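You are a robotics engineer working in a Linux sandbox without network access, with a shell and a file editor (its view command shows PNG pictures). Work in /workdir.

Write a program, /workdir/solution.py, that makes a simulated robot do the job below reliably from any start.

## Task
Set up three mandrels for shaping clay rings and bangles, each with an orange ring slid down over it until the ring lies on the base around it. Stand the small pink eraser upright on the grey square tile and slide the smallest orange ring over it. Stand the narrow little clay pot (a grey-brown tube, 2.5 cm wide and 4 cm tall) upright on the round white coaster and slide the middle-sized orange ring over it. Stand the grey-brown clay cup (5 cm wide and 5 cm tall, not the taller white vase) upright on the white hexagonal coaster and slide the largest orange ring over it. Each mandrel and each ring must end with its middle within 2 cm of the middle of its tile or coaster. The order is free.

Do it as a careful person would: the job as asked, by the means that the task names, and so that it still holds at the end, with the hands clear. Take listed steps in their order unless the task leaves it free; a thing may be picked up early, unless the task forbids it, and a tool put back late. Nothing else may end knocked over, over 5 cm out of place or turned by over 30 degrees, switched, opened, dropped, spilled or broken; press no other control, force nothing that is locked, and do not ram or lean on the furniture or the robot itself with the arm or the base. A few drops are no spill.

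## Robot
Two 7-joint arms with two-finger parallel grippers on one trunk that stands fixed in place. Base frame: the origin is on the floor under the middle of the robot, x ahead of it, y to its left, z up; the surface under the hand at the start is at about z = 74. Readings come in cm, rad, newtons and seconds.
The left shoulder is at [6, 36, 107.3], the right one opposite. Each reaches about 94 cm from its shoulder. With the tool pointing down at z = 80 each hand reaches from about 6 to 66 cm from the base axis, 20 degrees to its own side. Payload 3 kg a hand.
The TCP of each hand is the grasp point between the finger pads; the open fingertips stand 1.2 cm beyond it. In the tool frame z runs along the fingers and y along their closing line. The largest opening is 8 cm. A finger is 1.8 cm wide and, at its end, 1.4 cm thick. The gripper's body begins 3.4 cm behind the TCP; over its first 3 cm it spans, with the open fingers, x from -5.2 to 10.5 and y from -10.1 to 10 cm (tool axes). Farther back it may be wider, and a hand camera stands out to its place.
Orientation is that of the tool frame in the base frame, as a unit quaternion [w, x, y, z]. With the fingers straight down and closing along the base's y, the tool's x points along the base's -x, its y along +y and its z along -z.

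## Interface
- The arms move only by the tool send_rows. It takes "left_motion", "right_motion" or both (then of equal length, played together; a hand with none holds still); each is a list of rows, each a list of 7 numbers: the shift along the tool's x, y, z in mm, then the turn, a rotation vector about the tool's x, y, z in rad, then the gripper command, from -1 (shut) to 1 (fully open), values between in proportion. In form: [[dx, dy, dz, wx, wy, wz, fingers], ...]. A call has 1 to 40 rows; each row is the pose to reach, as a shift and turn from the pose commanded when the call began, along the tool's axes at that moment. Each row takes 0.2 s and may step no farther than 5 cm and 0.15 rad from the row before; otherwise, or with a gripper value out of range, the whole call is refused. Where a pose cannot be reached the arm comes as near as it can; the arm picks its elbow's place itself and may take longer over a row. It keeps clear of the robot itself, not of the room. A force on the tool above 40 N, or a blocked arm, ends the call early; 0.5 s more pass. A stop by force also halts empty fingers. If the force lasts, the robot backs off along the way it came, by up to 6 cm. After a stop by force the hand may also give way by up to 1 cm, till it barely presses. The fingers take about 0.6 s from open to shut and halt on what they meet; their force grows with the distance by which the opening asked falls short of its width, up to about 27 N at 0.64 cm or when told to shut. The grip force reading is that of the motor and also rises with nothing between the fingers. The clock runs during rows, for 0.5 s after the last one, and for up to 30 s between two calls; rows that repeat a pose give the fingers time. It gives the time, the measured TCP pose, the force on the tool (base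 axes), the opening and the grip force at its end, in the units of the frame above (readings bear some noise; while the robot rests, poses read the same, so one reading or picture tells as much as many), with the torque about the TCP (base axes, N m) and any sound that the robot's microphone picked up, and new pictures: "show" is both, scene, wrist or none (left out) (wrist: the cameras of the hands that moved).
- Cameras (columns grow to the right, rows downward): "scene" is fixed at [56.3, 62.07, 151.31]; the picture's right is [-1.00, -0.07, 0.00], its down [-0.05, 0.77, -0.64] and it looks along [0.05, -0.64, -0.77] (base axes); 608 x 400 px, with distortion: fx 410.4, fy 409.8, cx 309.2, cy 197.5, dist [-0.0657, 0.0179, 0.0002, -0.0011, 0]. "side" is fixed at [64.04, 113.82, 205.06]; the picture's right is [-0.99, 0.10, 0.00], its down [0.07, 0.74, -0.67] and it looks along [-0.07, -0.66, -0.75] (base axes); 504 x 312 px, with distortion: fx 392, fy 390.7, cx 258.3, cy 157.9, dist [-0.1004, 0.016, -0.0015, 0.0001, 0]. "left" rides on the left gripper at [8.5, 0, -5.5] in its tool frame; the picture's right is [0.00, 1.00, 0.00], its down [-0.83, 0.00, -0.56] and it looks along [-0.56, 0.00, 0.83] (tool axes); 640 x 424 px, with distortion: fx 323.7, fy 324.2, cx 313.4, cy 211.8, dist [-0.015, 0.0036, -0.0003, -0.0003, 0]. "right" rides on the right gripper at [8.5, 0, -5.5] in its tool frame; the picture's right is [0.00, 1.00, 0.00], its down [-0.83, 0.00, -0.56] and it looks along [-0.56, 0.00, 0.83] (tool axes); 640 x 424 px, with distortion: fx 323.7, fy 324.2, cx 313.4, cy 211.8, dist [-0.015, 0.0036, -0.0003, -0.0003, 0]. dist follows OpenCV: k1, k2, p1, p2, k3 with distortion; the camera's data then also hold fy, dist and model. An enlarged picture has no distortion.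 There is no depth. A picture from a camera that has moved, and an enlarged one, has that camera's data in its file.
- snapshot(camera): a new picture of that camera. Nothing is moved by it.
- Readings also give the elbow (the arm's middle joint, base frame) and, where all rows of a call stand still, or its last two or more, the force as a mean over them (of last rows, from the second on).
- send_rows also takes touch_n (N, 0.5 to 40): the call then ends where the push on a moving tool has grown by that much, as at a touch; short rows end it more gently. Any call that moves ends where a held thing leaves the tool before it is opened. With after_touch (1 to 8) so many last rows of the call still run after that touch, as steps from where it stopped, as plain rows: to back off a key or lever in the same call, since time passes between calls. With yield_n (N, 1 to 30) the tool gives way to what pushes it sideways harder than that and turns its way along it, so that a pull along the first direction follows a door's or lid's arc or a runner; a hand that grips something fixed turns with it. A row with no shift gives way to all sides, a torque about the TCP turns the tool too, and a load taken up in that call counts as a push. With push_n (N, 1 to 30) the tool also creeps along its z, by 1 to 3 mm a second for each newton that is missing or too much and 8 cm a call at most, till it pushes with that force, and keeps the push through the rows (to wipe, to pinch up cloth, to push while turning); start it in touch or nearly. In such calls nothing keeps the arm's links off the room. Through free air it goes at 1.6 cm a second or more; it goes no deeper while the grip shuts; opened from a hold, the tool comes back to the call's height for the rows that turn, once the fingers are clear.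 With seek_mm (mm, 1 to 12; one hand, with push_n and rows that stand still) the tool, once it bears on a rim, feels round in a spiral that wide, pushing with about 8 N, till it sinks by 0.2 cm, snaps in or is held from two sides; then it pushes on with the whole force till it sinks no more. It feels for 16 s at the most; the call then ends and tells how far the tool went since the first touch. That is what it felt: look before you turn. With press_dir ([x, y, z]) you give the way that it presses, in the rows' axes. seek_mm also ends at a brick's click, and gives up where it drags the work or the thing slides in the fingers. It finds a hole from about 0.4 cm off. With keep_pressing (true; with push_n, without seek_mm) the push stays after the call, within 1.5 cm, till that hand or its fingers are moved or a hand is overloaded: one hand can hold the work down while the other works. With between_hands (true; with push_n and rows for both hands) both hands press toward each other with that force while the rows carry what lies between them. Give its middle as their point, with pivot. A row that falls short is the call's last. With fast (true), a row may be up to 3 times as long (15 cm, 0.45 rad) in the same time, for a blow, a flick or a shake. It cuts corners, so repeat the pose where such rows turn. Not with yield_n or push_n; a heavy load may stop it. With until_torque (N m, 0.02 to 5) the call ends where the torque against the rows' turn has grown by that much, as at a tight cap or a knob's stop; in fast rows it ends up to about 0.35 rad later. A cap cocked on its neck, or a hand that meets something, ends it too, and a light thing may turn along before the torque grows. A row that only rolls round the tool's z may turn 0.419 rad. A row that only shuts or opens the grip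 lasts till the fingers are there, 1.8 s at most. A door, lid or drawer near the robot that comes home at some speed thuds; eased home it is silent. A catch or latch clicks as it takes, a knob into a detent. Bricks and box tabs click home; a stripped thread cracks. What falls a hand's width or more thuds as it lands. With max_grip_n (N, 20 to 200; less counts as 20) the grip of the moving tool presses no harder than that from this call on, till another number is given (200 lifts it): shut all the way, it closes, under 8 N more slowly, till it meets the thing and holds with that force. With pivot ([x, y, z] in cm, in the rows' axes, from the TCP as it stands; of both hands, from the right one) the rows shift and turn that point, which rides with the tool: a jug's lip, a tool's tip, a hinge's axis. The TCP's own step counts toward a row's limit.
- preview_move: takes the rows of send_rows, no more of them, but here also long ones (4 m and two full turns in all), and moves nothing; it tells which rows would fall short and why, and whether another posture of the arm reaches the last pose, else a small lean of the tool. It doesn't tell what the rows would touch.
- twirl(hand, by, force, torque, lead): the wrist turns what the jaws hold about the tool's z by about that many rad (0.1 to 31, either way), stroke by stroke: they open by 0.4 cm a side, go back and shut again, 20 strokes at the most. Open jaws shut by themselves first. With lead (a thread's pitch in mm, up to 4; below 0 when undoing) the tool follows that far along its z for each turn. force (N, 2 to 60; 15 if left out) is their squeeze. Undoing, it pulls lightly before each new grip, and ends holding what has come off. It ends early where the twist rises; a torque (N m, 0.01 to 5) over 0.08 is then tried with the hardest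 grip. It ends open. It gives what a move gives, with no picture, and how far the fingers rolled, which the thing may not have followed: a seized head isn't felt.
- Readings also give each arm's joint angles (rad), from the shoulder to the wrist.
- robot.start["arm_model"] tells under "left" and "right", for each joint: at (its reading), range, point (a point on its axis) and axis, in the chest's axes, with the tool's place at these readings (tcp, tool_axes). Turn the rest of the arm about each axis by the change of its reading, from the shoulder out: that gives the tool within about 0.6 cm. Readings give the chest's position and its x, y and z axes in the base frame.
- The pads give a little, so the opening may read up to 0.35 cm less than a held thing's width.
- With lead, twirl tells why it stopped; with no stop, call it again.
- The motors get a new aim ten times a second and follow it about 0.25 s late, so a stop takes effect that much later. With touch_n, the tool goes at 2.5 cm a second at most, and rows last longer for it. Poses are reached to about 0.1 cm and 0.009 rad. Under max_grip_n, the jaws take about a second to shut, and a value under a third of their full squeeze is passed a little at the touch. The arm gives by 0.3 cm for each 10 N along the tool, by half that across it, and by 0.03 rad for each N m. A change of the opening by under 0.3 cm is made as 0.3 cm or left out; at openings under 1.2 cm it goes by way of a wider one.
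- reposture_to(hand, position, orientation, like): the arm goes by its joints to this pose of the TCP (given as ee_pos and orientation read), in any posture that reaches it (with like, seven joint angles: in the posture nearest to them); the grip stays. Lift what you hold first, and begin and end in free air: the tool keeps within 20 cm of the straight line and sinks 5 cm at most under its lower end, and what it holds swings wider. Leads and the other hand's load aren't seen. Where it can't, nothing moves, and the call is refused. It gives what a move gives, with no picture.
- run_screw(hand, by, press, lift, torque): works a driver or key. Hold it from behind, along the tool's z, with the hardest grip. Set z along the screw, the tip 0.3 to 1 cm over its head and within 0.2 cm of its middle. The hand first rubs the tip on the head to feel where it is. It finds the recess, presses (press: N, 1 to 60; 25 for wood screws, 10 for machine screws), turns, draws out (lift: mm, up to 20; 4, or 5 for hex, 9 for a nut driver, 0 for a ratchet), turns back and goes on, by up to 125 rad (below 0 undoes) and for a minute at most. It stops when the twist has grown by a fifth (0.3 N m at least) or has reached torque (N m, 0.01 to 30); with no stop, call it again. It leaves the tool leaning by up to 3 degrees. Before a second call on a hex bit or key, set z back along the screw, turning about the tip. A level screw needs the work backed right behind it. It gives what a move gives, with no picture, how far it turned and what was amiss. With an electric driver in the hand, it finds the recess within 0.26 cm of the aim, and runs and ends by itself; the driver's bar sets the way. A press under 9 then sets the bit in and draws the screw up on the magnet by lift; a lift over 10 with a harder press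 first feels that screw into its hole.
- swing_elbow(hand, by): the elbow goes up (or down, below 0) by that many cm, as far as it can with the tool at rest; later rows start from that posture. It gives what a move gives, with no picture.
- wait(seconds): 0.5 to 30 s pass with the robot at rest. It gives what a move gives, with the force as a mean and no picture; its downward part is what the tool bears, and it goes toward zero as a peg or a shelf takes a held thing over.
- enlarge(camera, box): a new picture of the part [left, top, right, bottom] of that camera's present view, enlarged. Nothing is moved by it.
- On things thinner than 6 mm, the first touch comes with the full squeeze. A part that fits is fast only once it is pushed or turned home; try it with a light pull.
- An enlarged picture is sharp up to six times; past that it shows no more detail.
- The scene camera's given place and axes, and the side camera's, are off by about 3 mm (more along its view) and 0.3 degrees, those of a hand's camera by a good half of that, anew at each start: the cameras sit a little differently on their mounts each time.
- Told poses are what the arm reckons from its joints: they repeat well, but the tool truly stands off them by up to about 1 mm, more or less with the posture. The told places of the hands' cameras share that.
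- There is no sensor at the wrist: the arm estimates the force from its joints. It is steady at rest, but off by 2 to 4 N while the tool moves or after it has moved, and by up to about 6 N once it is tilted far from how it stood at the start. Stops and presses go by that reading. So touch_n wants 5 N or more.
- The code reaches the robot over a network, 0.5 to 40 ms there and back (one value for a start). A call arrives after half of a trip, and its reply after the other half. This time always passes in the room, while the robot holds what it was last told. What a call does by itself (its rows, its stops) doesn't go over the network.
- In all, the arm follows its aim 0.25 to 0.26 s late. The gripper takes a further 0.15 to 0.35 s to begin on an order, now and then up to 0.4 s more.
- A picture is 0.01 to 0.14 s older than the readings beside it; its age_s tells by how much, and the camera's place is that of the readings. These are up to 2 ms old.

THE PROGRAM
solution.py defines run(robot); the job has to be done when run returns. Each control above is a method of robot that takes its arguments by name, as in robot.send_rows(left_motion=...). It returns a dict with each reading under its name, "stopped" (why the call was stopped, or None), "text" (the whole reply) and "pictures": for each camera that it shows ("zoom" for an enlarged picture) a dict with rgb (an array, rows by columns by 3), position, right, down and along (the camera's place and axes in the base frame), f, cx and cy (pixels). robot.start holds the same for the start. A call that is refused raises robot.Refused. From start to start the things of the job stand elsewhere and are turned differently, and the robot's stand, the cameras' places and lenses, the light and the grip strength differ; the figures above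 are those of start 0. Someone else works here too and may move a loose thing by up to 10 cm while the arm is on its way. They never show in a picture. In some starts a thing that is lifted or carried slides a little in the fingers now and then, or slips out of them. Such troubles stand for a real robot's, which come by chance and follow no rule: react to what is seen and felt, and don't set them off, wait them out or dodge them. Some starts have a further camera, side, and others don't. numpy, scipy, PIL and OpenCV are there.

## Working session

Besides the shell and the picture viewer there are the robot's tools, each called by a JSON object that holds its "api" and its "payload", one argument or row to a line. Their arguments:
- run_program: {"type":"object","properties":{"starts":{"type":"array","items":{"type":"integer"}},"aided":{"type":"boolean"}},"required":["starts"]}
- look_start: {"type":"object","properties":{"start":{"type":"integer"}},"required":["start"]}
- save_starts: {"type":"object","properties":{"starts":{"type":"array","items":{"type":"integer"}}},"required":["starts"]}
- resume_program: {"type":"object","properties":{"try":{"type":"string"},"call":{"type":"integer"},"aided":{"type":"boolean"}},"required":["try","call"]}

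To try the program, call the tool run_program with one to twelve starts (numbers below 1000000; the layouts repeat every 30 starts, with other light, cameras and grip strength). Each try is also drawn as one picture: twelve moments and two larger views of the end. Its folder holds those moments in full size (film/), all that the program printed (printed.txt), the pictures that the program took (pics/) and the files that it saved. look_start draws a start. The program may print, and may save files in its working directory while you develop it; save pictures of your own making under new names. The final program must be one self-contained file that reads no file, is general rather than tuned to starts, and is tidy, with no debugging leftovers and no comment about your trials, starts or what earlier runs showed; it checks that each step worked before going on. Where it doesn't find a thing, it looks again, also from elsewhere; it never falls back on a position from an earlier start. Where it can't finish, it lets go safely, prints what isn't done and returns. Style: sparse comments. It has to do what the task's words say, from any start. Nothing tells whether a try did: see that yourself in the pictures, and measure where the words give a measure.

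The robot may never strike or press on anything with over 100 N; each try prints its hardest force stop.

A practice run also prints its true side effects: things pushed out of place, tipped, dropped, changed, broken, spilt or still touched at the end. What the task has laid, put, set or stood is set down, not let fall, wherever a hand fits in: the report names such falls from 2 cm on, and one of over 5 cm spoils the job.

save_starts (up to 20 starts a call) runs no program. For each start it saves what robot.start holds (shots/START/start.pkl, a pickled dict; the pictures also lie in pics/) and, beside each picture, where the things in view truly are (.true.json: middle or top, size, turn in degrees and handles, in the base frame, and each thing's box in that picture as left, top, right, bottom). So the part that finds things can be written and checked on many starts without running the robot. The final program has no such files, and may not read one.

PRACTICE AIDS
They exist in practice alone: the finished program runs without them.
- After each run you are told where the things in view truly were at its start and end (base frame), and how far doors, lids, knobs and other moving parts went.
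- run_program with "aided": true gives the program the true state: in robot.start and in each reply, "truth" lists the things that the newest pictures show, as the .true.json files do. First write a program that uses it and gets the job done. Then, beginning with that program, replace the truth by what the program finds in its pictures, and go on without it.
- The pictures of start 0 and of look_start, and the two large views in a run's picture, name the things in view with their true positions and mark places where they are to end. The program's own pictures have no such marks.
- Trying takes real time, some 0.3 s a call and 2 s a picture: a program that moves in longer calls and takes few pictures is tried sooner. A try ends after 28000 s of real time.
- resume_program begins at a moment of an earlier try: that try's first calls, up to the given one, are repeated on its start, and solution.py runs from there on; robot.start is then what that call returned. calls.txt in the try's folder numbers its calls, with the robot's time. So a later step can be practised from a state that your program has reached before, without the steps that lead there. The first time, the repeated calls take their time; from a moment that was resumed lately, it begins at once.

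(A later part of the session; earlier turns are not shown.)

{"api": "run_program", "payload": {
  "starts": [570,571,572,573,574,575,576,577,578,579,580,581],
  "aided": true
}}

```text
start 570: the program did not end by itself; ended at 34 s after 37 calls; force stops 0; side effects: none; picture: runs/035_start570/film.png
truly, at the start (base frame, cm): pink eraser middle [46.2, -6.1, 75.2], turned 74.0 degrees; damp clay tile middle [68.6, -2.8, 74.3], turned -110.0 degrees; small shaping ring middle [71.0, 15.0, 75.0], turned -90.0 degrees; tall clay pot middle [47.8, 15.5, 76.1], turned 77.0 degrees; round clay coaster middle [58.0, 5.5, 74.3], turned -90.0 degrees; medium shaping ring middle [71.4, 21.8, 75.0], turned -52.0 degrees; damp clay cup middle [55.1, -11.2, 76.5], turned -104.0 degrees; hexagonal clay coaster middle [69.2, 7.9, 74.3], turned -1.0 degrees; large shaping ring middle [69.0, 32.0, 75.0], turned -90.0 degrees; near side flap middle [58.9, -17.6, 87.1], turned to 78.0 degrees (shut -90.0, open 78.0); front end flap middle [46.8, -29.1, 89.2], turned to 22.0 degrees (shut -90.0, open 22.0); ball stylus middle [57.1, 29.2, 74.5], turned -61.0 degrees; far side flap middle [60.8, -35.7, 89.4], turned to 26.0 degrees (shut -90.0, open 26.0); rubber stamp middle [60.5, 49.5, 77.7], turned -80.0 degrees; pink sponge middle [50.0, 48.5, 75.6]; maroon paint brush middle [68.1, 44.9, 74.5], turned 96.0 degrees
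truly, at the end (base frame, cm): pink eraser middle [46.2, -6.1, 75.2], turned 74.0 degrees; damp clay tile middle [68.6, -2.8, 74.3], turned -110.0 degrees; small shaping ring middle [71.0, 15.0, 75.0], turned -90.0 degrees; tall clay pot middle [47.8, 15.5, 76.1], turned 77.0 degrees; round clay coaster middle [58.0, 5.5, 74.3], turned -90.0 degrees; medium shaping ring middle [71.4, 21.8, 75.0], turned -52.0 degrees; damp clay cup middle [55.1, -11.2, 76.5], turned -104.0 degrees; hexagonal clay coaster middle [69.2, 7.9, 74.3], turned -1.0 degrees; large shaping ring middle [69.0, 32.0, 75.0], turned -90.0 degrees; art brush middle [69.0, 70.6, 86.6], turned -72.0 degrees; art brush middle [70.0, 71.2, 86.6], turned -40.0 degrees; art brush middle [69.8, 74.0, 86.4], turned 5.0 degrees; clay roller middle [40.5, 68.0, 76.5], turned -90.0 degrees; care card middle [51.5, 59.0, 74.0], its own corners [[44.9, 55.6, 74.0], [57.6, 54.8, 74.0], [58.1, 62.3, 74.0], [45.4, 63.2, 74.0]], 100% lying open; far side flap middle [60.8, -35.7, 89.4], turned to 26.0 degrees (shut -90.0, open 26.0); wooden modelling spatula middle [51.5, 68.3, 74.2], turned 0.0 degrees
truly, parts that move: near side flap turns from -90 (shut) to 78 (open) degrees: 78 at the start, 78 to 78 on the way, 78 at the end; front end flap turns from -90 (shut) to 22 (open) degrees: 22 at the start, 22 to 22 on the way, 22 at the end; far side flap turns from -90 (shut) to 26 (open) degrees: 26 at the start, 26 to 26 on the way, 26 at the end; back end flap turns from -90 (shut) to 48 (open) degrees: 48 at the start, 48 to 48 on the way, 48 at the end

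start 571: the program ran to its end; ended at 289 s after 198 calls; force stops 0; side effects: none; picture: runs/035_start571/film.png
truly, at the start (base frame, cm): pink eraser middle [44.5, -17.9, 75.2], turned -90.0 degrees; damp clay tile middle [57.5, -9.0, 74.3], turned -90.0 degrees; small shaping ring middle [66.0, 10.0, 75.0], turned -90.0 degrees; tall clay pot middle [37.2, 9.0, 76.1], turned -90.0 degrees; round clay coaster middle [53.0, 0.5, 74.3], turned -90.0 degrees; medium shaping ring middle [66.0, 18.0, 75.0], turned -90.0 degrees; damp clay cup middle [31.0, -11.0, 76.6], turned -90.0 degrees; hexagonal clay coaster middle [63.0, 0.0, 74.3], turned -90.0 degrees; large shaping ring middle [64.0, 27.0, 75.0], turned -90.0 degrees; near side flap middle [53.9, -22.6, 87.1], turned to 78.0 degrees (shut -90.0, open 78.0); back end flap middle [69.2, -31.1, 88.3], turned to 48.0 degrees (shut -90.0, open 48.0); far side flap middle [55.8, -40.7, 89.4], turned to 26.0 degrees (shut -90.0, open 26.0); packing paper middle [63.7, -34.2, 81.2], its own corners [[63.0, -28.4, 74.4], [61.1, -37.9, 74.4], [61.1, -38.0, 85.9], [63.5, -28.2, 86.8]], 11% lying open; front end flap middle [41.8, -34.1, 89.2], turned to 22.0 degrees (shut -90.0, open 22.0); cardboard box middle [54.9, -32.7, 80.2], turned -84.0 degrees; clay pack middle [56.1, -32.5, 77.4], turned -83.0 degrees
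truly, at the end (base frame, cm): pink eraser middle [57.5, -8.9, 75.9], turned -60.0 degrees; damp clay tile middle [57.5, -9.0, 74.3], turned -90.0 degrees; small shaping ring middle [57.6, -9.1, 75.7], turned -131.0 degrees; tall clay pot middle [53.1, 0.7, 76.7], turned -180.0 degrees; round clay coaster middle [53.0, 0.5, 74.3], turned -90.0 degrees; medium shaping ring middle [53.2, 0.6, 75.7], turned -113.0 degrees; damp clay cup middle [62.9, -0.1, 77.2], turned -40.0 degrees; hexagonal clay coaster middle [63.0, 0.0, 74.3], turned -90.0 degrees; large shaping ring middle [63.0, -0.1, 75.7], turned -119.0 degrees; art brush middle [64.0, 65.6, 86.6], turned -72.0 degrees; art brush middle [65.0, 66.3, 86.6], turned -40.0 degrees; art brush middle [64.8, 69.0, 86.4], turned 5.0 degrees; far side flap middle [55.8, -40.7, 89.4], turned to 26.0 degrees (shut -90.0, open 26.0); brush jar middle [63.3, 67.6, 81.5], turned -90.0 degrees; wooden modelling spatula middle [46.5, 63.3, 74.2], turned 0.0 degrees; water bowl middle [47.5, 73.5, 76.8], turned -90.0 degrees
truly, parts that move: near side flap turns from -90 (shut) to 78 (open) degrees: 78 at the start, 78 to 78 on the way, 78 at the end; back end flap turns from -90 (shut) to 48 (open) degrees: 48 at the start, 48 to 48 on the way, 48 at the end; far side flap turns from -90 (shut) to 26 (open) degrees: 26 at the start, 26 to 26 on the way, 26 at the end; front end flap turns from -90 (shut) to 22 (open) degrees: 22 at the start, 22 to 22 on the way, 22 at the end

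start 572: the program ran to its end; ended at 259 s after 180 calls; force stops 0; side effects: none; picture: runs/035_start572/film.png
truly, at the start (base frame, cm): pink eraser middle [44.5, -17.9, 75.2], turned -90.0 degrees; damp clay tile middle [57.5, -9.0, 74.3], turned -90.0 degrees; small shaping ring middle [66.0, 10.0, 75.0], turned -90.0 degrees; tall clay pot middle [37.2, 9.0, 76.1], turned -90.0 degrees; round clay coaster middle [53.0, 0.5, 74.3], turned -90.0 degrees; medium shaping ring middle [66.0, 18.0, 75.0], turned -90.0 degrees; damp clay cup middle [31.0, -11.0, 76.6], turned -90.0 degrees; hexagonal clay coaster middle [63.0, 0.0, 74.3], turned -90.0 degrees; large shaping ring middle [64.0, 27.0, 75.0], turned -90.0 degrees; near side flap middle [53.9, -22.6, 87.1], turned to 78.0 degrees (shut -90.0, open 78.0); back end flap middle [69.2, -31.1, 88.3], turned to 48.0 degrees (shut -90.0, open 48.0); ball stylus middle [52.1, 24.2, 74.5], turned -61.0 degrees; sandpaper middle [52.8, 16.9, 74.5], its own corners [[47.7, 22.5, 74.8], [49.0, 7.2, 74.0], [60.7, 12.7, 74.2], [55.3, 26.6, 75.5]], 100% lying open; maroon paint brush middle [63.1, 39.9, 74.5], turned 96.0 degrees; far side flap middle [55.8, -40.7, 89.4], turned to 26.0 degrees (shut -90.0, open 26.0); steel modelling tool middle [45.6, 13.1, 74.3], turned 91.0 degrees
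truly, at the end (base frame, cm): pink eraser middle [57.6, -8.9, 75.9], turned -70.0 degrees; damp clay tile middle [57.6, -9.0, 74.3], turned -90.0 degrees; small shaping ring middle [57.7, -9.0, 75.7], turned -146.0 degrees; tall clay pot middle [53.0, 0.5, 76.7], turned -99.0 degrees; round clay coaster middle [53.0, 0.5, 74.3], turned -90.0 degrees; medium shaping ring middle [53.0, 0.5, 75.7], turned -150.0 degrees; damp clay cup middle [63.1, -0.1, 77.2], turned -50.0 degrees; hexagonal clay coaster middle [63.0, -0.1, 74.3], turned -90.0 degrees; large shaping ring middle [63.1, -0.2, 75.7], turned -90.0 degrees; far side flap middle [55.8, -40.7, 89.4], turned to 26.0 degrees (shut -90.0, open 26.0); front end flap middle [41.8, -34.1, 89.2], turned to 22.0 degrees (shut -90.0, open 22.0); rubber stamp middle [55.5, 44.5, 77.7], turned -80.0 degrees; ink pad lid middle [65.7, 55.5, 74.5], turned to 180.0 degrees (shut 0.0, open 180.0); clay pack middle [47.8, -33.5, 77.4], turned -85.0 degrees; packing paper middle [63.7, -34.2, 81.2], its own corners [[63.0, -28.4, 74.4], [61.1, -37.9, 74.4], [61.1, -38.0, 85.9], [63.5, -28.2, 86.8]], 11% lying open; cardboard box middle [54.9, -32.7, 80.2], turned -84.0 degrees
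truly, parts that move: near side flap turns from -90 (shut) to 78 (open) degrees: 78 at the start, 78 to 78 on the way, 78 at the end; back end flap turns from -90 (shut) to 48 (open) degrees: 48 at the start, 48 to 48 on the way, 48 at the end; far side flap turns from -90 (shut) to 26 (open) degrees: 26 at the start, 26 to 26 on the way, 26 at the end; front end flap turns from -90 (shut) to 22 (open) degrees: 22 at the start, 22 to 22 on the way, 22 at the end; ink pad lid turns from 0 (shut) to 180 (open) degrees: 180 at the start, 180 to 180 on the way, 180 at the end

start 573: the program ran to its end; ended at 258 s after 180 calls; force stops 0; side effects: none; picture: runs/035_start573/film.png
truly, at the start (base frame, cm): pink eraser middle [44.5, -17.9, 75.2], turned -90.0 degrees; damp clay tile middle [57.5, -9.0, 74.3], turned -90.0 degrees; small shaping ring middle [66.0, 10.0, 75.0], turned -90.0 degrees; tall clay pot middle [37.2, 9.0, 76.1], turned -90.0 degrees; round clay coaster middle [53.0, 0.5, 74.3], turned -90.0 degrees; medium shaping ring middle [66.0, 18.0, 75.0], turned -90.0 degrees; damp clay cup middle [31.0, -11.0, 76.6], turned -90.0 degrees; hexagonal clay coaster middle [63.0, 0.0, 74.3], turned -90.0 degrees; large shaping ring middle [64.0, 27.0, 75.0], turned -90.0 degrees; back end flap middle [69.2, -31.1, 88.3], turned to 48.0 degrees (shut -90.0, open 48.0); near side flap middle [53.9, -22.6, 87.1], turned to 78.0 degrees (shut -90.0, open 78.0); packing paper middle [63.7, -34.2, 81.2], its own corners [[63.0, -28.4, 74.4], [61.1, -37.9, 74.4], [61.1, -38.0, 85.9], [63.5, -28.2, 86.8]], 11% lying open; far side flap middle [55.8, -40.7, 89.4], turned to 26.0 degrees (shut -90.0, open 26.0); cardboard box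 middle [54.9, -32.7, 80.2], turned -84.0 degrees; clay pack middle [56.1, -32.5, 77.4], turned -83.0 degrees; front end flap middle [41.8, -34.1, 89.2], turned to 22.0 degrees (shut -90.0, open 22.0)
truly, at the end (base frame, cm): pink eraser middle [57.5, -9.0, 75.9], turned -50.0 degrees; damp clay tile middle [57.5, -9.0, 74.3], turned -90.0 degrees; small shaping ring middle [57.5, -9.1, 75.7], turned -131.0 degrees; tall clay pot middle [52.8, 0.5, 76.7], turned -100.0 degrees; round clay coaster middle [53.0, 0.5, 74.3], turned -90.0 degrees; medium shaping ring middle [52.9, 0.5, 75.7], turned -130.0 degrees; damp clay cup middle [63.1, -0.1, 77.2], turned -70.0 degrees; hexagonal clay coaster middle [63.0, -0.1, 74.3], turned -90.0 degrees; large shaping ring middle [63.0, -0.2, 75.7], turned -148.0 degrees; far side flap middle [55.8, -40.7, 89.4], turned to 26.0 degrees (shut -90.0, open 26.0); front end flap middle [41.8, -34.1, 89.2], turned to 22.0 degrees (shut -90.0, open 22.0); rubber stamp middle [55.5, 44.5, 77.7], turned -80.0 degrees; pink sponge middle [45.0, 43.5, 75.6]; water jug middle [51.5, 89.5, 81.2], turned 160.0 degrees; packing paper middle [63.7, -34.2, 81.2], its own corners [[63.0, -28.4, 74.4], [61.1, -37.9, 74.4], [61.1, -38.0, 85.9], [63.5, -28.2, 86.8]], 11% lying open; clay pack middle [47.8, -33.5, 77.4], turned -85.0 degrees
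truly, parts that move: back end flap turns from -90 (shut) to 48 (open) degrees: 48 at the start, 48 to 48 on the way, 48 at the end; near side flap turns from -90 (shut) to 78 (open) degrees: 78 at the start, 78 to 78 on the way, 78 at the end; far side flap turns from -90 (shut) to 26 (open) degrees: 26 at the start, 26 to 26 on the way, 26 at the end; front end flap turns from -90 (shut) to 22 (open) degrees: 22 at the start, 22 to 22 on the way, 22 at the end

start 574: the program ran to its end; ended at 262 s after 184 calls; force stops 0; side effects: none; picture: runs/035_start574/film.png
truly, at the start (base frame, cm): pink eraser middle [37.2, -19.8, 75.2], turned 104.0 degrees; damp clay tile middle [70.6, -6.0, 74.3], turned -120.0 degrees; small shaping ring middle [78.2, 16.6, 75.0], turned 166.0 degrees; tall clay pot middle [49.9, 15.1, 76.1], turned 156.0 degrees; round clay coaster middle [63.0, 5.5, 74.3], turned -90.0 degrees; medium shaping ring middle [76.0, 23.0, 75.0], turned -90.0 degrees; damp clay cup middle [41.0, -6.0, 76.6], turned -90.0 degrees; hexagonal clay coaster middle [76.4, 6.3, 74.3], turned 76.0 degrees; large shaping ring middle [74.0, 32.0, 75.0], turned -90.0 degrees; near side flap middle [63.9, -17.6, 87.1], turned to 78.0 degrees (shut -90.0, open 78.0); back end flap middle [79.2, -26.1, 88.3], turned to 48.0 degrees (shut -90.0, open 48.0); far side flap middle [65.8, -35.7, 89.4], turned to 26.0 degrees (shut -90.0, open 26.0); front end flap middle [51.8, -29.1, 89.2], turned to 22.0 degrees (shut -90.0, open 22.0); clay chiminea middle [46.5, 23.5, 79.2], turned -106.0 degrees; emery cloth middle [49.1, 40.0, 74.3], its own corners [[44.1, 42.6, 75.5], [39.7, 35.4, 74.4], [60.8, 38.7, 74.5], [57.4, 43.4, 74.0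]], 100% lying open; sanding sponge middle [39.3, 32.2, 75.3]
truly, at the end (base frame, cm): pink eraser middle [70.8, -6.0, 75.9], turned 164.0 degrees; damp clay tile middle [70.7, -6.0, 74.3], turned -120.0 degrees; small shaping ring middle [70.9, -6.2, 75.7], turned 116.0 degrees; tall clay pot middle [63.2, 5.5, 76.7], turned -134.0 degrees; round clay coaster middle [63.0, 5.5, 74.3], turned -90.0 degrees; medium shaping ring middle [63.2, 5.4, 75.7], turned -119.0 degrees; damp clay cup middle [76.5, 6.2, 77.2], turned -50.0 degrees; hexagonal clay coaster middle [76.4, 6.3, 74.3], turned 76.0 degrees; large shaping ring middle [76.5, 6.3, 75.7], turned -110.0 degrees; canvas board middle [39.5, 68.0, 74.6], turned -90.0 degrees; pink sponge middle [55.0, 48.5, 75.6]; far side flap middle [65.8, -35.7, 89.4], turned to 26.0 degrees (shut -90.0, open 26.0); rubber stamp middle [65.5, 49.5, 77.7], turned -80.0 degrees; front end flap middle [51.8, -29.1, 89.2], turned to 22.0 degrees (shut -90.0, open 22.0); emery cloth middle [49.1, 40.0, 74.3], its own corners [[44.1, 42.6, 75.5], [39.7, 35.4, 74.4], [60.8, 38.7, 74.5], [57.4, 43.4, 74.0]], 100% lying open
truly, parts that move: near side flap turns from -90 (shut) to 78 (open) degrees: 78 at the start, 78 to 78 on the way, 78 at the end; back end flap turns from -90 (shut) to 48 (open) degrees: 48 at the start, 48 to 48 on the way, 48 at the end; far side flap turns from -90 (shut) to 26 (open) degrees: 26 at the start, 26 to 26 on the way, 26 at the end; front end flap turns from -90 (shut) to 22 (open) degrees: 22 at the start, 22 to 22 on the way, 22 at the end

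start 575: the program ran to its end; ended at 305 s after 204 calls; force stops 0; side effects: none; picture: runs/035_start575/film.png
truly, at the start (base frame, cm): pink eraser middle [68.3, -12.7, 75.2], turned 0.0 degrees; damp clay tile middle [57.3, -13.6, 74.3], turned -68.0 degrees; small shaping ring middle [68.3, 10.4, 75.0], turned 162.0 degrees; tall clay pot middle [28.3, 19.8, 76.1], turned -87.0 degrees; round clay coaster middle [53.0, 0.5, 74.3], turned -90.0 degrees; medium shaping ring middle [66.3, 19.4, 75.0], turned 68.0 degrees; damp clay cup middle [31.0, -11.0, 76.6], turned -90.0 degrees; hexagonal clay coaster middle [63.0, 0.0, 74.3], turned -90.0 degrees; large shaping ring middle [64.0, 27.0, 75.0], turned -90.0 degrees; near side flap middle [53.9, -22.6, 87.1], turned to 78.0 degrees (shut -90.0, open 78.0); front end flap middle [41.8, -34.1, 89.2], turned to 22.0 degrees (shut -90.0, open 22.0); back end flap middle [69.2, -31.1, 88.3], turned to 48.0 degrees (shut -90.0, open 48.0); far side flap middle [55.8, -40.7, 89.4], turned to 26.0 degrees (shut -90.0, open 26.0); cardboard box middle [54.9, -32.7, 80.2], turned -84.0 degrees; packing paper middle [63.7, -34.2, 81.2], its own corners [[63.0, -28.4, 74.4], [61.1, -37.9, 74.4], [61.1, -38.0, 85.9], [63.5, -28.2, 86.8]], 11% lying open; clay pack middle [56.1, -32.5, 77.4], turned -83.0 degrees
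truly, at the end (base frame, cm): damp clay tile middle [57.3, -13.6, 74.3], turned -68.0 degrees; small shaping ring middle [57.4, -13.9, 75.7], turned 62.0 degrees; tall clay pot middle [53.0, 0.6, 76.7], turned -156.0 degrees; round clay coaster middle [53.0, 0.5, 74.3], turned -90.0 degrees; medium shaping ring middle [53.1, 0.6, 75.7], turned 48.0 degrees; damp clay cup middle [63.2, -0.2, 77.2], turned -40.0 degrees; hexagonal clay coaster middle [63.0, 0.0, 74.3], turned -90.0 degrees; large shaping ring middle [63.4, -0.3, 75.7], turned -119.0 degrees; art brush middle [64.0, 65.6, 86.6], turned -72.0 degrees; art brush middle [65.0, 66.3, 86.6], turned -40.0 degrees; art brush middle [65.5, 67.9, 86.6], turned 8.0 degrees; art brush middle [64.8, 69.0, 86.4], turned 5.0 degrees; far side flap middle [55.8, -40.7, 89.4], turned to 26.0 degrees (shut -90.0, open 26.0); brush jar middle [63.3, 67.6, 81.5], turned -90.0 degrees; wooden modelling spatula middle [46.5, 63.3, 74.2], turned 0.0 degrees; clay roller middle [35.5, 63.0, 76.5], turned -90.0 degrees
truly, parts that move: near side flap turns from -90 (shut) to 78 (open) degrees: 78 at the start, 78 to 78 on the way, 78 at the end; front end flap turns from -90 (shut) to 22 (open) degrees: 22 at the start, 22 to 22 on the way, 22 at the end; back end flap turns from -90 (shut) to 48 (open) degrees: 48 at the start, 48 to 48 on the way, 48 at the end; far side flap turns from -90 (shut) to 26 (open) degrees: 26 at the start, 26 to 26 on the way, 26 at the end

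start 576: the program ran to its end; ended at 262 s after 180 calls; force stops 0; side effects: none; picture: runs/035_start576/film.png
truly, at the start (base frame, cm): pink eraser middle [52.0, -2.5, 75.2], turned -22.0 degrees; damp clay tile middle [70.0, -0.8, 74.3], turned -5.0 degrees; small shaping ring middle [76.7, 20.8, 75.0], turned 56.0 degrees; tall clay pot middle [51.3, 18.8, 76.1], turned 94.0 degrees; round clay coaster middle [63.0, 10.5, 74.3], turned -90.0 degrees; medium shaping ring middle [74.1, 29.2, 75.0], turned 162.0 degrees; damp clay cup middle [41.0, -1.0, 76.6], turned -90.0 degrees; hexagonal clay coaster middle [77.0, 10.5, 74.3], turned 0.0 degrees; large shaping ring middle [74.0, 37.0, 75.0], turned -90.0 degrees; clay chiminea middle [46.5, 28.5, 79.2], turned -106.0 degrees; front end flap middle [51.8, -24.1, 89.2], turned to 22.0 degrees (shut -90.0, open 22.0); sanding sponge middle [39.3, 37.2, 75.3]; paper towel middle [45.6, 24.6, 74.0], its own corners [[38.3, 32.5, 74.0], [39.1, 14.2, 74.0], [54.6, 15.4, 74.0], [51.0, 36.6, 74.0]], 100% lying open; round sponge middle [42.1, -9.7, 76.6]; emery cloth middle [49.1, 45.0, 74.3], its own corners [[44.1, 47.6, 75.5], [39.7, 40.4, 74.4], [60.8, 43.7, 74.5], [57.4, 48.4, 74.0]], 100% lying open; clay pinch bowl middle [41.7, 21.2, 75.1], turned -90.0 degrees
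truly, at the end (base frame, cm): pink eraser middle [70.0, -0.7, 75.9], turned 38.0 degrees; damp clay tile middle [70.0, -0.8, 74.3], turned -5.0 degrees; small shaping ring middle [70.1, -1.1, 75.7], turned 6.0 degrees; tall clay pot middle [63.1, 10.5, 76.7], turned 74.0 degrees; round clay coaster middle [63.1, 10.5, 74.3], turned -90.0 degrees; medium shaping ring middle [63.2, 10.5, 75.7], turned -109.0 degrees; damp clay cup middle [77.0, 10.5, 77.2], turned -40.0 degrees; hexagonal clay coaster middle [77.0, 10.5, 74.3], turned 0.0 degrees; large shaping ring middle [77.0, 10.5, 75.7], turned -70.0 degrees; clay roller middle [45.5, 73.0, 76.5], turned -90.0 degrees; pink sponge middle [55.0, 53.5, 75.6]; care card middle [56.5, 64.0, 74.0], its own corners [[49.9, 60.6, 74.0], [62.6, 59.8, 74.0], [63.1, 67.3, 74.0], [50.4, 68.2, 74.0]], 100% lying open; lump of soft clay middle [37.0, 73.4, 76.6]; art brush middle [74.0, 75.6, 86.6], turned -72.0 degrees; canvas board middle [39.5, 73.0, 74.6], turned -90.0 degrees; art brush middle [75.0, 76.2, 86.6], turned -40.0 degrees
truly, parts that move: front end flap turns from -90 (shut) to 22 (open) degrees: 22 at the start, 22 to 22 on the way, 22 at the end; near side flap turns from -90 (shut) to 78 (open) degrees: 78 at the start, 78 to 78 on the way, 78 at the end; far side flap turns from -90 (shut) to 26 (open) degrees: 26 at the start, 26 to 26 on the way, 26 at the end; back end flap turns from -90 (shut) to 48 (open) degrees: 48 at the start, 48 to 48 on the way, 48 at the end

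start 577: the program ran to its end; ended at 355 s after 223 calls; force stops 0; side effects: none; picture: runs/035_start577/film.png
truly, at the start (base frame, cm): pink eraser middle [53.5, -33.5, 75.2], turned -33.0 degrees; damp clay tile middle [67.1, -10.3, 74.3], turned -109.0 degrees; small shaping ring middle [81.6, -8.0, 75.0], turned 130.0 degrees; tall clay pot middle [55.8, 14.6, 76.1], turned 96.0 degrees; round clay coaster middle [68.0, 5.5, 74.3], turned -90.0 degrees; medium shaping ring middle [82.4, 16.5, 75.0], turned 87.0 degrees; damp clay cup middle [42.2, -5.6, 76.5], turned -6.0 degrees; hexagonal clay coaster middle [81.4, 0.8, 74.3], turned 173.0 degrees; large shaping ring middle [81.6, 29.6, 75.0], turned -137.0 degrees; front end flap middle [56.8, -29.1, 89.2], turned to 22.0 degrees (shut -90.0, open 22.0); near side flap middle [68.9, -17.6, 87.1], turned to 78.0 degrees (shut -90.0, open 78.0); far side flap middle [70.8, -35.7, 89.4], turned to 26.0 degrees (shut -90.0, open 26.0); clay pack middle [62.8, -28.5, 77.4], turned -85.0 degrees; cardboard box middle [69.9, -27.7, 80.2], turned -84.0 degrees; yellow slip cup middle [53.5, -17.1, 75.6], turned -90.0 degrees; clay pack middle [71.1, -27.5, 77.4], turned -83.0 degrees
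truly, at the end (base frame, cm): pink eraser middle [67.0, -10.1, 75.9], turned -93.0 degrees; damp clay tile middle [67.1, -10.3, 74.3], turned -109.0 degrees; small shaping ring middle [67.2, -10.3, 75.7], turned 89.0 degrees; tall clay pot middle [68.1, 5.5, 76.7], turned 156.0 degrees; round clay coaster middle [68.0, 5.5, 74.3], turned -90.0 degrees; medium shaping ring middle [68.1, 5.6, 75.7], turned 27.0 degrees; damp clay cup middle [81.2, 1.2, 77.2], turned 74.0 degrees; hexagonal clay coaster middle [81.4, 0.8, 74.3], turned 173.0 degrees; large shaping ring middle [81.1, 1.2, 75.7], turned -135.0 degrees; clay roller middle [50.5, 68.0, 76.5], turned -90.0 degrees; lump of soft clay middle [42.0, 68.4, 76.6]; canvas board middle [44.5, 68.0, 74.6], turned -90.0 degrees; care card middle [61.5, 59.0, 74.0], its own corners [[54.9, 55.6, 74.0], [67.6, 54.8, 74.0], [68.1, 62.3, 74.0], [55.4, 63.2, 74.0]], 100% lying open; pink sponge middle [60.0, 48.5, 75.6]; wooden modelling spatula middle [61.5, 68.3, 74.2], turned 0.0 degrees; art brush middle [79.0, 70.6, 86.6], turned -72.0 degrees
truly, parts that move: front end flap turns from -90 (shut) to 22 (open) degrees: 22 at the start, 22 to 22 on the way, 22 at the end; near side flap turns from -90 (shut) to 78 (open) degrees: 78 at the start, 78 to 78 on the way, 78 at the end; far side flap turns from -90 (shut) to 26 (open) degrees: 26 at the start, 26 to 26 on the way, 26 at the end; back end flap turns from -90 (shut) to 48 (open) degrees: 48 at the start, 48 to 48 on the way, 48 at the end

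start 578: the program ran to its end; ended at 287 s after 197 calls; force stops 0; side effects: none; picture: runs/035_start578/film.png
truly, at the start (base frame, cm): pink eraser middle [53.8, -9.3, 75.2], turned 77.0 degrees; damp clay tile middle [61.2, -2.4, 74.3], turned 4.0 degrees; small shaping ring middle [64.6, 17.9, 75.0], turned -116.0 degrees; tall clay pot middle [38.9, 20.4, 76.1], turned 71.0 degrees; round clay coaster middle [53.0, 10.5, 74.3], turned -90.0 degrees; medium shaping ring middle [66.0, 28.0, 75.0], turned -90.0 degrees; damp clay cup middle [31.0, -1.0, 76.6], turned -90.0 degrees; hexagonal clay coaster middle [63.0, 10.0, 74.3], turned -90.0 degrees; large shaping ring middle [64.0, 37.0, 75.0], turned -90.0 degrees; near side flap middle [53.9, -12.6, 87.1], turned to 78.0 degrees (shut -90.0, open 78.0); front end flap middle [41.8, -24.1, 89.2], turned to 22.0 degrees (shut -90.0, open 22.0); clay crumb middle [51.6, 0.3, 74.3], turned -50.0 degrees; clay crumb middle [51.7, 1.2, 74.2], turned -90.0 degrees; yellow slip cup middle [38.5, -12.1, 75.6], turned -90.0 degrees; green clay shaper middle [36.1, -5.9, 74.5], turned -4.0 degrees; cardboard box middle [54.9, -22.7, 80.2], turned -84.0 degrees
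truly, at the end (base frame, cm): pink eraser middle [61.1, -2.1, 75.9], turned 77.0 degrees; damp clay tile middle [61.2, -2.4, 74.3], turned 4.0 degrees; small shaping ring middle [61.1, -2.5, 75.7], turned 136.0 degrees; tall clay pot middle [53.2, 10.4, 76.7], turned 60.0 degrees; round clay coaster middle [53.0, 10.5, 74.3], turned -90.0 degrees; medium shaping ring middle [53.1, 10.5, 75.7], turned -110.0 degrees; damp clay cup middle [63.0, 9.9, 77.2], turned -30.0 degrees; hexagonal clay coaster middle [63.0, 9.9, 74.3], turned -90.0 degrees; large shaping ring middle [63.3, 9.8, 75.7], turned -90.0 degrees; art brush middle [64.0, 75.6, 86.6], turned -72.0 degrees; art brush middle [65.0, 76.3, 86.6], turned -40.0 degrees; art brush middle [65.5, 77.9, 86.6], turned 8.0 degrees; art brush middle [64.8, 79.0, 86.4], turned 5.0 degrees; rubber stamp middle [55.5, 54.5, 77.7], turned -80.0 degrees; pink sponge middle [45.0, 53.5, 75.6]; care card middle [46.5, 64.0, 74.0], its own corners [[39.9, 60.6, 74.0], [52.6, 59.8, 74.0], [53.1, 67.3, 74.0], [40.4, 68.2, 74.0]], 100% lying open
truly, parts that move: near side flap turns from -90 (shut) to 78 (open) degrees: 78 at the start, 78 to 78 on the way, 78 at the end; front end flap turns from -90 (shut) to 22 (open) degrees: 22 at the start, 22 to 22 on the way, 22 at the end; far side flap turns from -90 (shut) to 26 (open) degrees: 26 at the start, 26 to 26 on the way, 26 at the end; back end flap turns from -90 (shut) to 48 (open) degrees: 48 at the start, 48 to 48 on the way, 48 at the end
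Trying again: the smallest ring is not where it was.

start 579: the program ran to its end; ended at 329 s after 220 calls; force stops 0; side effects: none; picture: runs/035_start579/film.png
truly, at the start (base frame, cm): pink eraser middle [43.9, -31.0, 75.2], turned 117.0 degrees; damp clay tile middle [76.0, -11.0, 74.3], turned 123.0 degrees; small shaping ring middle [73.4, 11.2, 75.0], turned 145.0 degrees; tall clay pot middle [51.2, 7.5, 76.1], turned -131.0 degrees; round clay coaster middle [63.0, 0.5, 74.3], turned -90.0 degrees; medium shaping ring middle [76.7, 18.8, 75.0], turned 128.0 degrees; damp clay cup middle [41.0, -11.0, 76.6], turned -90.0 degrees; hexagonal clay coaster middle [73.0, 0.0, 74.3], turned -90.0 degrees; large shaping ring middle [74.0, 27.0, 75.0], turned -90.0 degrees; near side flap middle [63.9, -22.6, 87.1], turned to 78.0 degrees (shut -90.0, open 78.0); front end flap middle [51.8, -34.1, 89.2], turned to 22.0 degrees (shut -90.0, open 22.0); far side flap middle [65.8, -40.7, 89.4], turned to 26.0 degrees (shut -90.0, open 26.0); back end flap middle [79.2, -31.1, 88.3], turned to 48.0 degrees (shut -90.0, open 48.0); cardboard box middle [64.9, -32.7, 80.2], turned -84.0 degrees; packing paper middle [73.7, -34.2, 81.2], its own corners [[73.0, -28.4, 74.4], [71.1, -37.9, 74.4], [71.1, -38.0, 85.9], [73.5, -28.2, 86.8]], 11% lying open; clay pack middle [66.1, -32.5, 77.4], turned -83.0 degrees
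truly, at the end (base frame, cm): pink eraser middle [76.0, -10.9, 75.9], turned -40.0 degrees; damp clay tile middle [76.0, -11.0, 74.3], turned 123.0 degrees; small shaping ring middle [76.0, -10.8, 75.7], turned 55.0 degrees; tall clay pot middle [63.1, 0.5, 76.7], turned -151.0 degrees; round clay coaster middle [63.1, 0.5, 74.3], turned -90.0 degrees; medium shaping ring middle [63.0, 0.5, 75.7], turned 132.0 degrees; damp clay cup middle [73.0, -0.1, 77.2], turned -40.0 degrees; hexagonal clay coaster middle [73.0, 0.0, 74.3], turned -90.0 degrees; large shaping ring middle [73.1, -0.2, 75.7], turned -110.0 degrees; clay roller middle [45.5, 63.0, 76.5], turned -90.0 degrees; art brush middle [74.0, 65.6, 86.6], turned -72.0 degrees; far side flap middle [65.8, -40.7, 89.4], turned to 26.0 degrees (shut -90.0, open 26.0); lump of soft clay middle [37.0, 63.4, 76.6]; front end flap middle [51.8, -34.1, 89.2], turned to 22.0 degrees (shut -90.0, open 22.0); art brush middle [75.0, 66.2, 86.6], turned -40.0 degrees; canvas board middle [39.5, 63.0, 74.6], turned -90.0 degrees
truly, parts that move: near side flap turns from -90 (shut) to 78 (open) degrees: 78 at the start, 78 to 78 on the way, 78 at the end; front end flap turns from -90 (shut) to 22 (open) degrees: 22 at the start, 22 to 22 on the way, 22 at the end; far side flap turns from -90 (shut) to 26 (open) degrees: 26 at the start, 26 to 26 on the way, 26 at the end; back end flap turns from -90 (shut) to 48 (open) degrees: 48 at the start, 48 to 48 on the way, 48 at the end
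Trying again: the pink eraser is not where it was.

start 580: the program ran to its end; ended at 270 s after 186 calls; force stops 0; side effects: none; picture: runs/035_start580/film.png
truly, at the start (base frame, cm): pink eraser middle [49.3, -13.7, 75.2], turned 180.0 degrees; damp clay tile middle [57.1, -15.8, 74.3], turned 101.0 degrees; small shaping ring middle [66.0, 10.0, 75.0], turned -90.0 degrees; tall clay pot middle [42.9, 10.2, 76.1], turned -154.0 degrees; round clay coaster middle [53.0, 0.5, 74.3], turned -90.0 degrees; medium shaping ring middle [65.3, 16.0, 75.0], turned 8.0 degrees; damp clay cup middle [33.9, -32.0, 76.5], turned 50.0 degrees; hexagonal clay coaster middle [64.5, 0.6, 74.3], turned -158.0 degrees; large shaping ring middle [65.2, 24.5, 75.0], turned 31.0 degrees; back end flap middle [69.2, -31.1, 88.3], turned to 48.0 degrees (shut -90.0, open 48.0); near side flap middle [53.9, -22.6, 87.1], turned to 78.0 degrees (shut -90.0, open 78.0); ball stylus middle [52.1, 24.2, 74.5], turned -61.0 degrees; packing paper middle [63.7, -34.2, 81.2], its own corners [[63.0, -28.4, 74.4], [61.1, -37.9, 74.4], [61.1, -38.0, 85.9], [63.5, -28.2, 86.8]], 11% lying open; far side flap middle [55.8, -40.7, 89.4], turned to 26.0 degrees (shut -90.0, open 26.0); rubber stamp middle [55.5, 44.5, 77.7], turned -80.0 degrees; maroon paint brush middle [63.1, 39.9, 74.5], turned 96.0 degrees
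truly, at the end (base frame, cm): pink eraser middle [57.1, -14.6, 75.9], turned 169.0 degrees; damp clay tile middle [57.1, -15.8, 74.3], turned 101.0 degrees; small shaping ring middle [57.2, -14.8, 75.7], turned 140.0 degrees; tall clay pot middle [52.8, 0.7, 76.7], turned 177.0 degrees; round clay coaster middle [53.0, 0.5, 74.3], turned -90.0 degrees; medium shaping ring middle [52.8, 0.6, 75.7], turned -53.0 degrees; damp clay cup middle [64.6, 0.5, 77.2], turned 30.0 degrees; hexagonal clay coaster middle [64.5, 0.6, 74.3], turned -157.0 degrees; large shaping ring middle [64.7, 0.4, 75.7], turned 11.0 degrees; far side flap middle [55.8, -40.7, 89.4], turned to 26.0 degrees (shut -90.0, open 26.0); front end flap middle [41.8, -34.1, 89.2], turned to 22.0 degrees (shut -90.0, open 22.0); rubber stamp middle [55.5, 44.5, 77.7], turned -80.0 degrees; pink sponge middle [45.0, 43.5, 75.6]; ink pad lid middle [65.7, 55.5, 74.5], turned to 180.0 degrees (shut 0.0, open 180.0); clay pack middle [47.8, -33.5, 77.4], turned -85.0 degrees; packing paper middle [63.7, -34.2, 81.2], its own corners [[63.0, -28.4, 74.4], [61.1, -37.9, 74.4], [61.1, -38.0, 85.9], [63.5, -28.2, 86.8]], 11% lying open
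truly, parts that move: back end flap turns from -90 (shut) to 48 (open) degrees: 48 at the start, 48 to 48 on the way, 48 at the end; near side flap turns from -90 (shut) to 78 (open) degrees: 78 at the start, 78 to 78 on the way, 78 at the end; far side flap turns from -90 (shut) to 26 (open) degrees: 26 at the start, 26 to 26 on the way, 26 at the end; front end flap turns from -90 (shut) to 22 (open) degrees: 22 at the start, 22 to 22 on the way, 22 at the end; ink pad lid turns from 0 (shut) to 180 (open) degrees: 180 at the start, 180 to 180 on the way, 180 at the end

start 581: the program ran to its end; ended at 318 s after 216 calls; force stops 0; side effects: none; picture: runs/035_start581/film.png
truly, at the start (base frame, cm): pink eraser middle [59.2, -19.8, 75.2], turned 146.0 degrees; damp clay tile middle [67.1, -15.7, 74.3], turned -3.0 degrees; small shaping ring middle [65.1, 7.1, 75.0], turned 163.0 degrees; tall clay pot middle [41.1, 7.0, 76.1], turned 137.0 degrees; round clay coaster middle [54.4, 0.7, 74.3], turned -3.0 degrees; medium shaping ring middle [63.8, 18.9, 75.0], turned -79.0 degrees; damp clay cup middle [31.0, -11.0, 76.6], turned -90.0 degrees; hexagonal clay coaster middle [63.0, 0.0, 74.3], turned -90.0 degrees; large shaping ring middle [64.0, 27.0, 75.0], turned -90.0 degrees; back end flap middle [69.2, -31.1, 88.3], turned to 48.0 degrees (shut -90.0, open 48.0); near side flap middle [53.9, -22.6, 87.1], turned to 78.0 degrees (shut -90.0, open 78.0); packing paper middle [63.7, -34.2, 81.2], its own corners [[63.0, -28.4, 74.4], [61.1, -37.9, 74.4], [61.1, -38.0, 85.9], [63.5, -28.2, 86.8]], 11% lying open; far side flap middle [55.8, -40.7, 89.4], turned to 26.0 degrees (shut -90.0, open 26.0); cardboard box middle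 [54.9, -32.7, 80.2], turned -84.0 degrees; clay pack middle [56.1, -32.5, 77.4], turned -83.0 degrees; front end flap middle [41.8, -34.1, 89.2], turned to 22.0 degrees (shut -90.0, open 22.0)
truly, at the end (base frame, cm): pink eraser middle [66.4, -14.8, 75.9], turned -114.0 degrees; damp clay tile middle [67.1, -15.7, 74.3], turned -3.0 degrees; small shaping ring middle [66.3, -14.7, 75.7], turned 142.0 degrees; tall clay pot middle [54.4, 0.7, 76.7], turned 117.0 degrees; round clay coaster middle [54.4, 0.7, 74.3], turned -3.0 degrees; medium shaping ring middle [54.3, 0.7, 75.7], turned -159.0 degrees; damp clay cup middle [63.0, 0.1, 77.2], turned -40.0 degrees; hexagonal clay coaster middle [63.0, 0.0, 74.3], turned -90.0 degrees; large shaping ring middle [62.9, 0.1, 75.7], turned -120.0 degrees; art brush middle [64.0, 65.6, 86.6], turned -72.0 degrees; art brush middle [65.0, 66.3, 86.6], turned -40.0 degrees; art brush middle [64.8, 69.0, 86.4], turned 5.0 degrees; art brush middle [65.5, 67.9, 86.6], turned 8.0 degrees; far side flap middle [55.8, -40.7, 89.4], turned to 26.0 degrees (shut -90.0, open 26.0); brush jar middle [63.3, 67.6, 81.5], turned -90.0 degrees; wooden modelling spatula middle [46.5, 63.3, 74.2], turned 0.0 degrees
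truly, parts that move: back end flap turns from -90 (shut) to 48 (open) degrees: 48 at the start, 48 to 48 on the way, 48 at the end; near side flap turns from -90 (shut) to 78 (open) degrees: 78 at the start, 78 to 78 on the way, 78 at the end; far side flap turns from -90 (shut) to 26 (open) degrees: 26 at the start, 26 to 26 on the way, 26 at the end; front end flap turns from -90 (shut) to 22 (open) degrees: 22 at the start, 22 to 22 on the way, 22 at the end
```

```bash
cd /workdir; ls -la runs/035_start570; cat runs/035_start570/printed.txt; cat runs/035_start570/log.txt; tail -3 runs/035_start570/calls.txt; free -m; cat /sys/fs/cgroup/memory.max /sys/fs/cgroup/memory.peak /sys/fs/cgroup/memory.events 2>/dev/null; df -h /workdir /tmp; ls -d runs/*_start342; for d in runs/*_start342; do cat $d/printed.txt | tail -5; tail -2 $d/calls.txt | cut -c1-200; done
```

```text
total 1144
drwxr-xr-x   4 agent agent    4096 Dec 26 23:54 .
drwxr-xr-x 123 agent agent    4096 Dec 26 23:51 ..
-rw-r--r--   1 agent agent     698 Jan  1  1970 calls.txt
drwxr-xr-x   2 agent agent    4096 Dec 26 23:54 film
-rw-r--r--   1 agent agent 1142670 Jan  1  1970 film.png
-rw-r--r--   1 agent agent     868 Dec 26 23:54 log.txt
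drwxr-xr-x   2 agent agent    4096 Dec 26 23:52 pics
-rw-r--r--   1 agent agent       0 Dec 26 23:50 printed.txt
-rw-r--r--   1 agent agent      95 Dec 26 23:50 solution.py
[0 0s] > survey
[37 34s]    find large 18 large@[68.96, 31.79, 75.0] like 0.99 ERR [-0.04, -0.21, 0.0] tilt 0/0
[37 34s]    find middle 18 middle@[71.35, 21.67, 75.0] like 0.99 ERR [-0.05, -0.13, 0.0] tilt 0/0
[37 34s]    find small 18 small@[70.92, 14.88, 75.0] like 1.03 ERR [-0.08, -0.12, 0.0] tilt 0/0
[37 34s]    find cup 18 cup@[54.9, -11.17, 76.5] like 1.06 ERR [-0.2, 0.03, 0.0] tilt 0/0
[37 34s]    find pot 18 pot@[47.7, 15.44, 75.97] like 1.27 ERR [-0.1, -0.06, -0.12] tilt 0/0
[37 34s]    find eraser 18 eraser@[46.06, -6.1, 75.2] like 0.97 ERR [-0.14, -0.0, 0.0] tilt 0/0
[37 34s]    find hex 18 hex@[69.12, 7.94, 74.35] like 1.07 ERR [-0.08, 0.04, 0.05] tilt 0/0
[37 34s]    find round 18 round@[57.89, 5.53, 74.35] like 1.05 ERR [-0.11, 0.03, 0.05] tilt 0/0
[37 34s]    find tile 18 tile@[68.46, -2.73, 74.35] like 1.09 ERR [-0.14, 0.07, 0.05] tilt 0/0
35 30.6 s send_rows
36 32.3 s send_rows
37 34.2 s send_rows
               total        used        free      shared  buff/cache   available
Mem:            3984         362        3135          13         724        3621
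Swap:              0           0           0
Filesystem      Size  Used Avail Use% Mounted on
/dev/vda        252G   11G   71G  14% /
/dev/vda        252G   11G   71G  14% /
runs/021_start342
runs/022_start342
                 ~~~~^^^^^^^^^^^^^^^^^^^
  File "solution.py", line 1343, in open_steps
    stood = self.on_base(self.things[mandrel], self.things[base])
                         ~~~~~~~~~~~^^^^^^^^^
KeyError: 'eraser'
88 139.2 s send_rows
89 139.2 s snapshot
Trying again: the hand was stopped on its way.
Trying again: the left arm fell short.
246 386.9 s reposture_to
247 388.6 s send_rows
```

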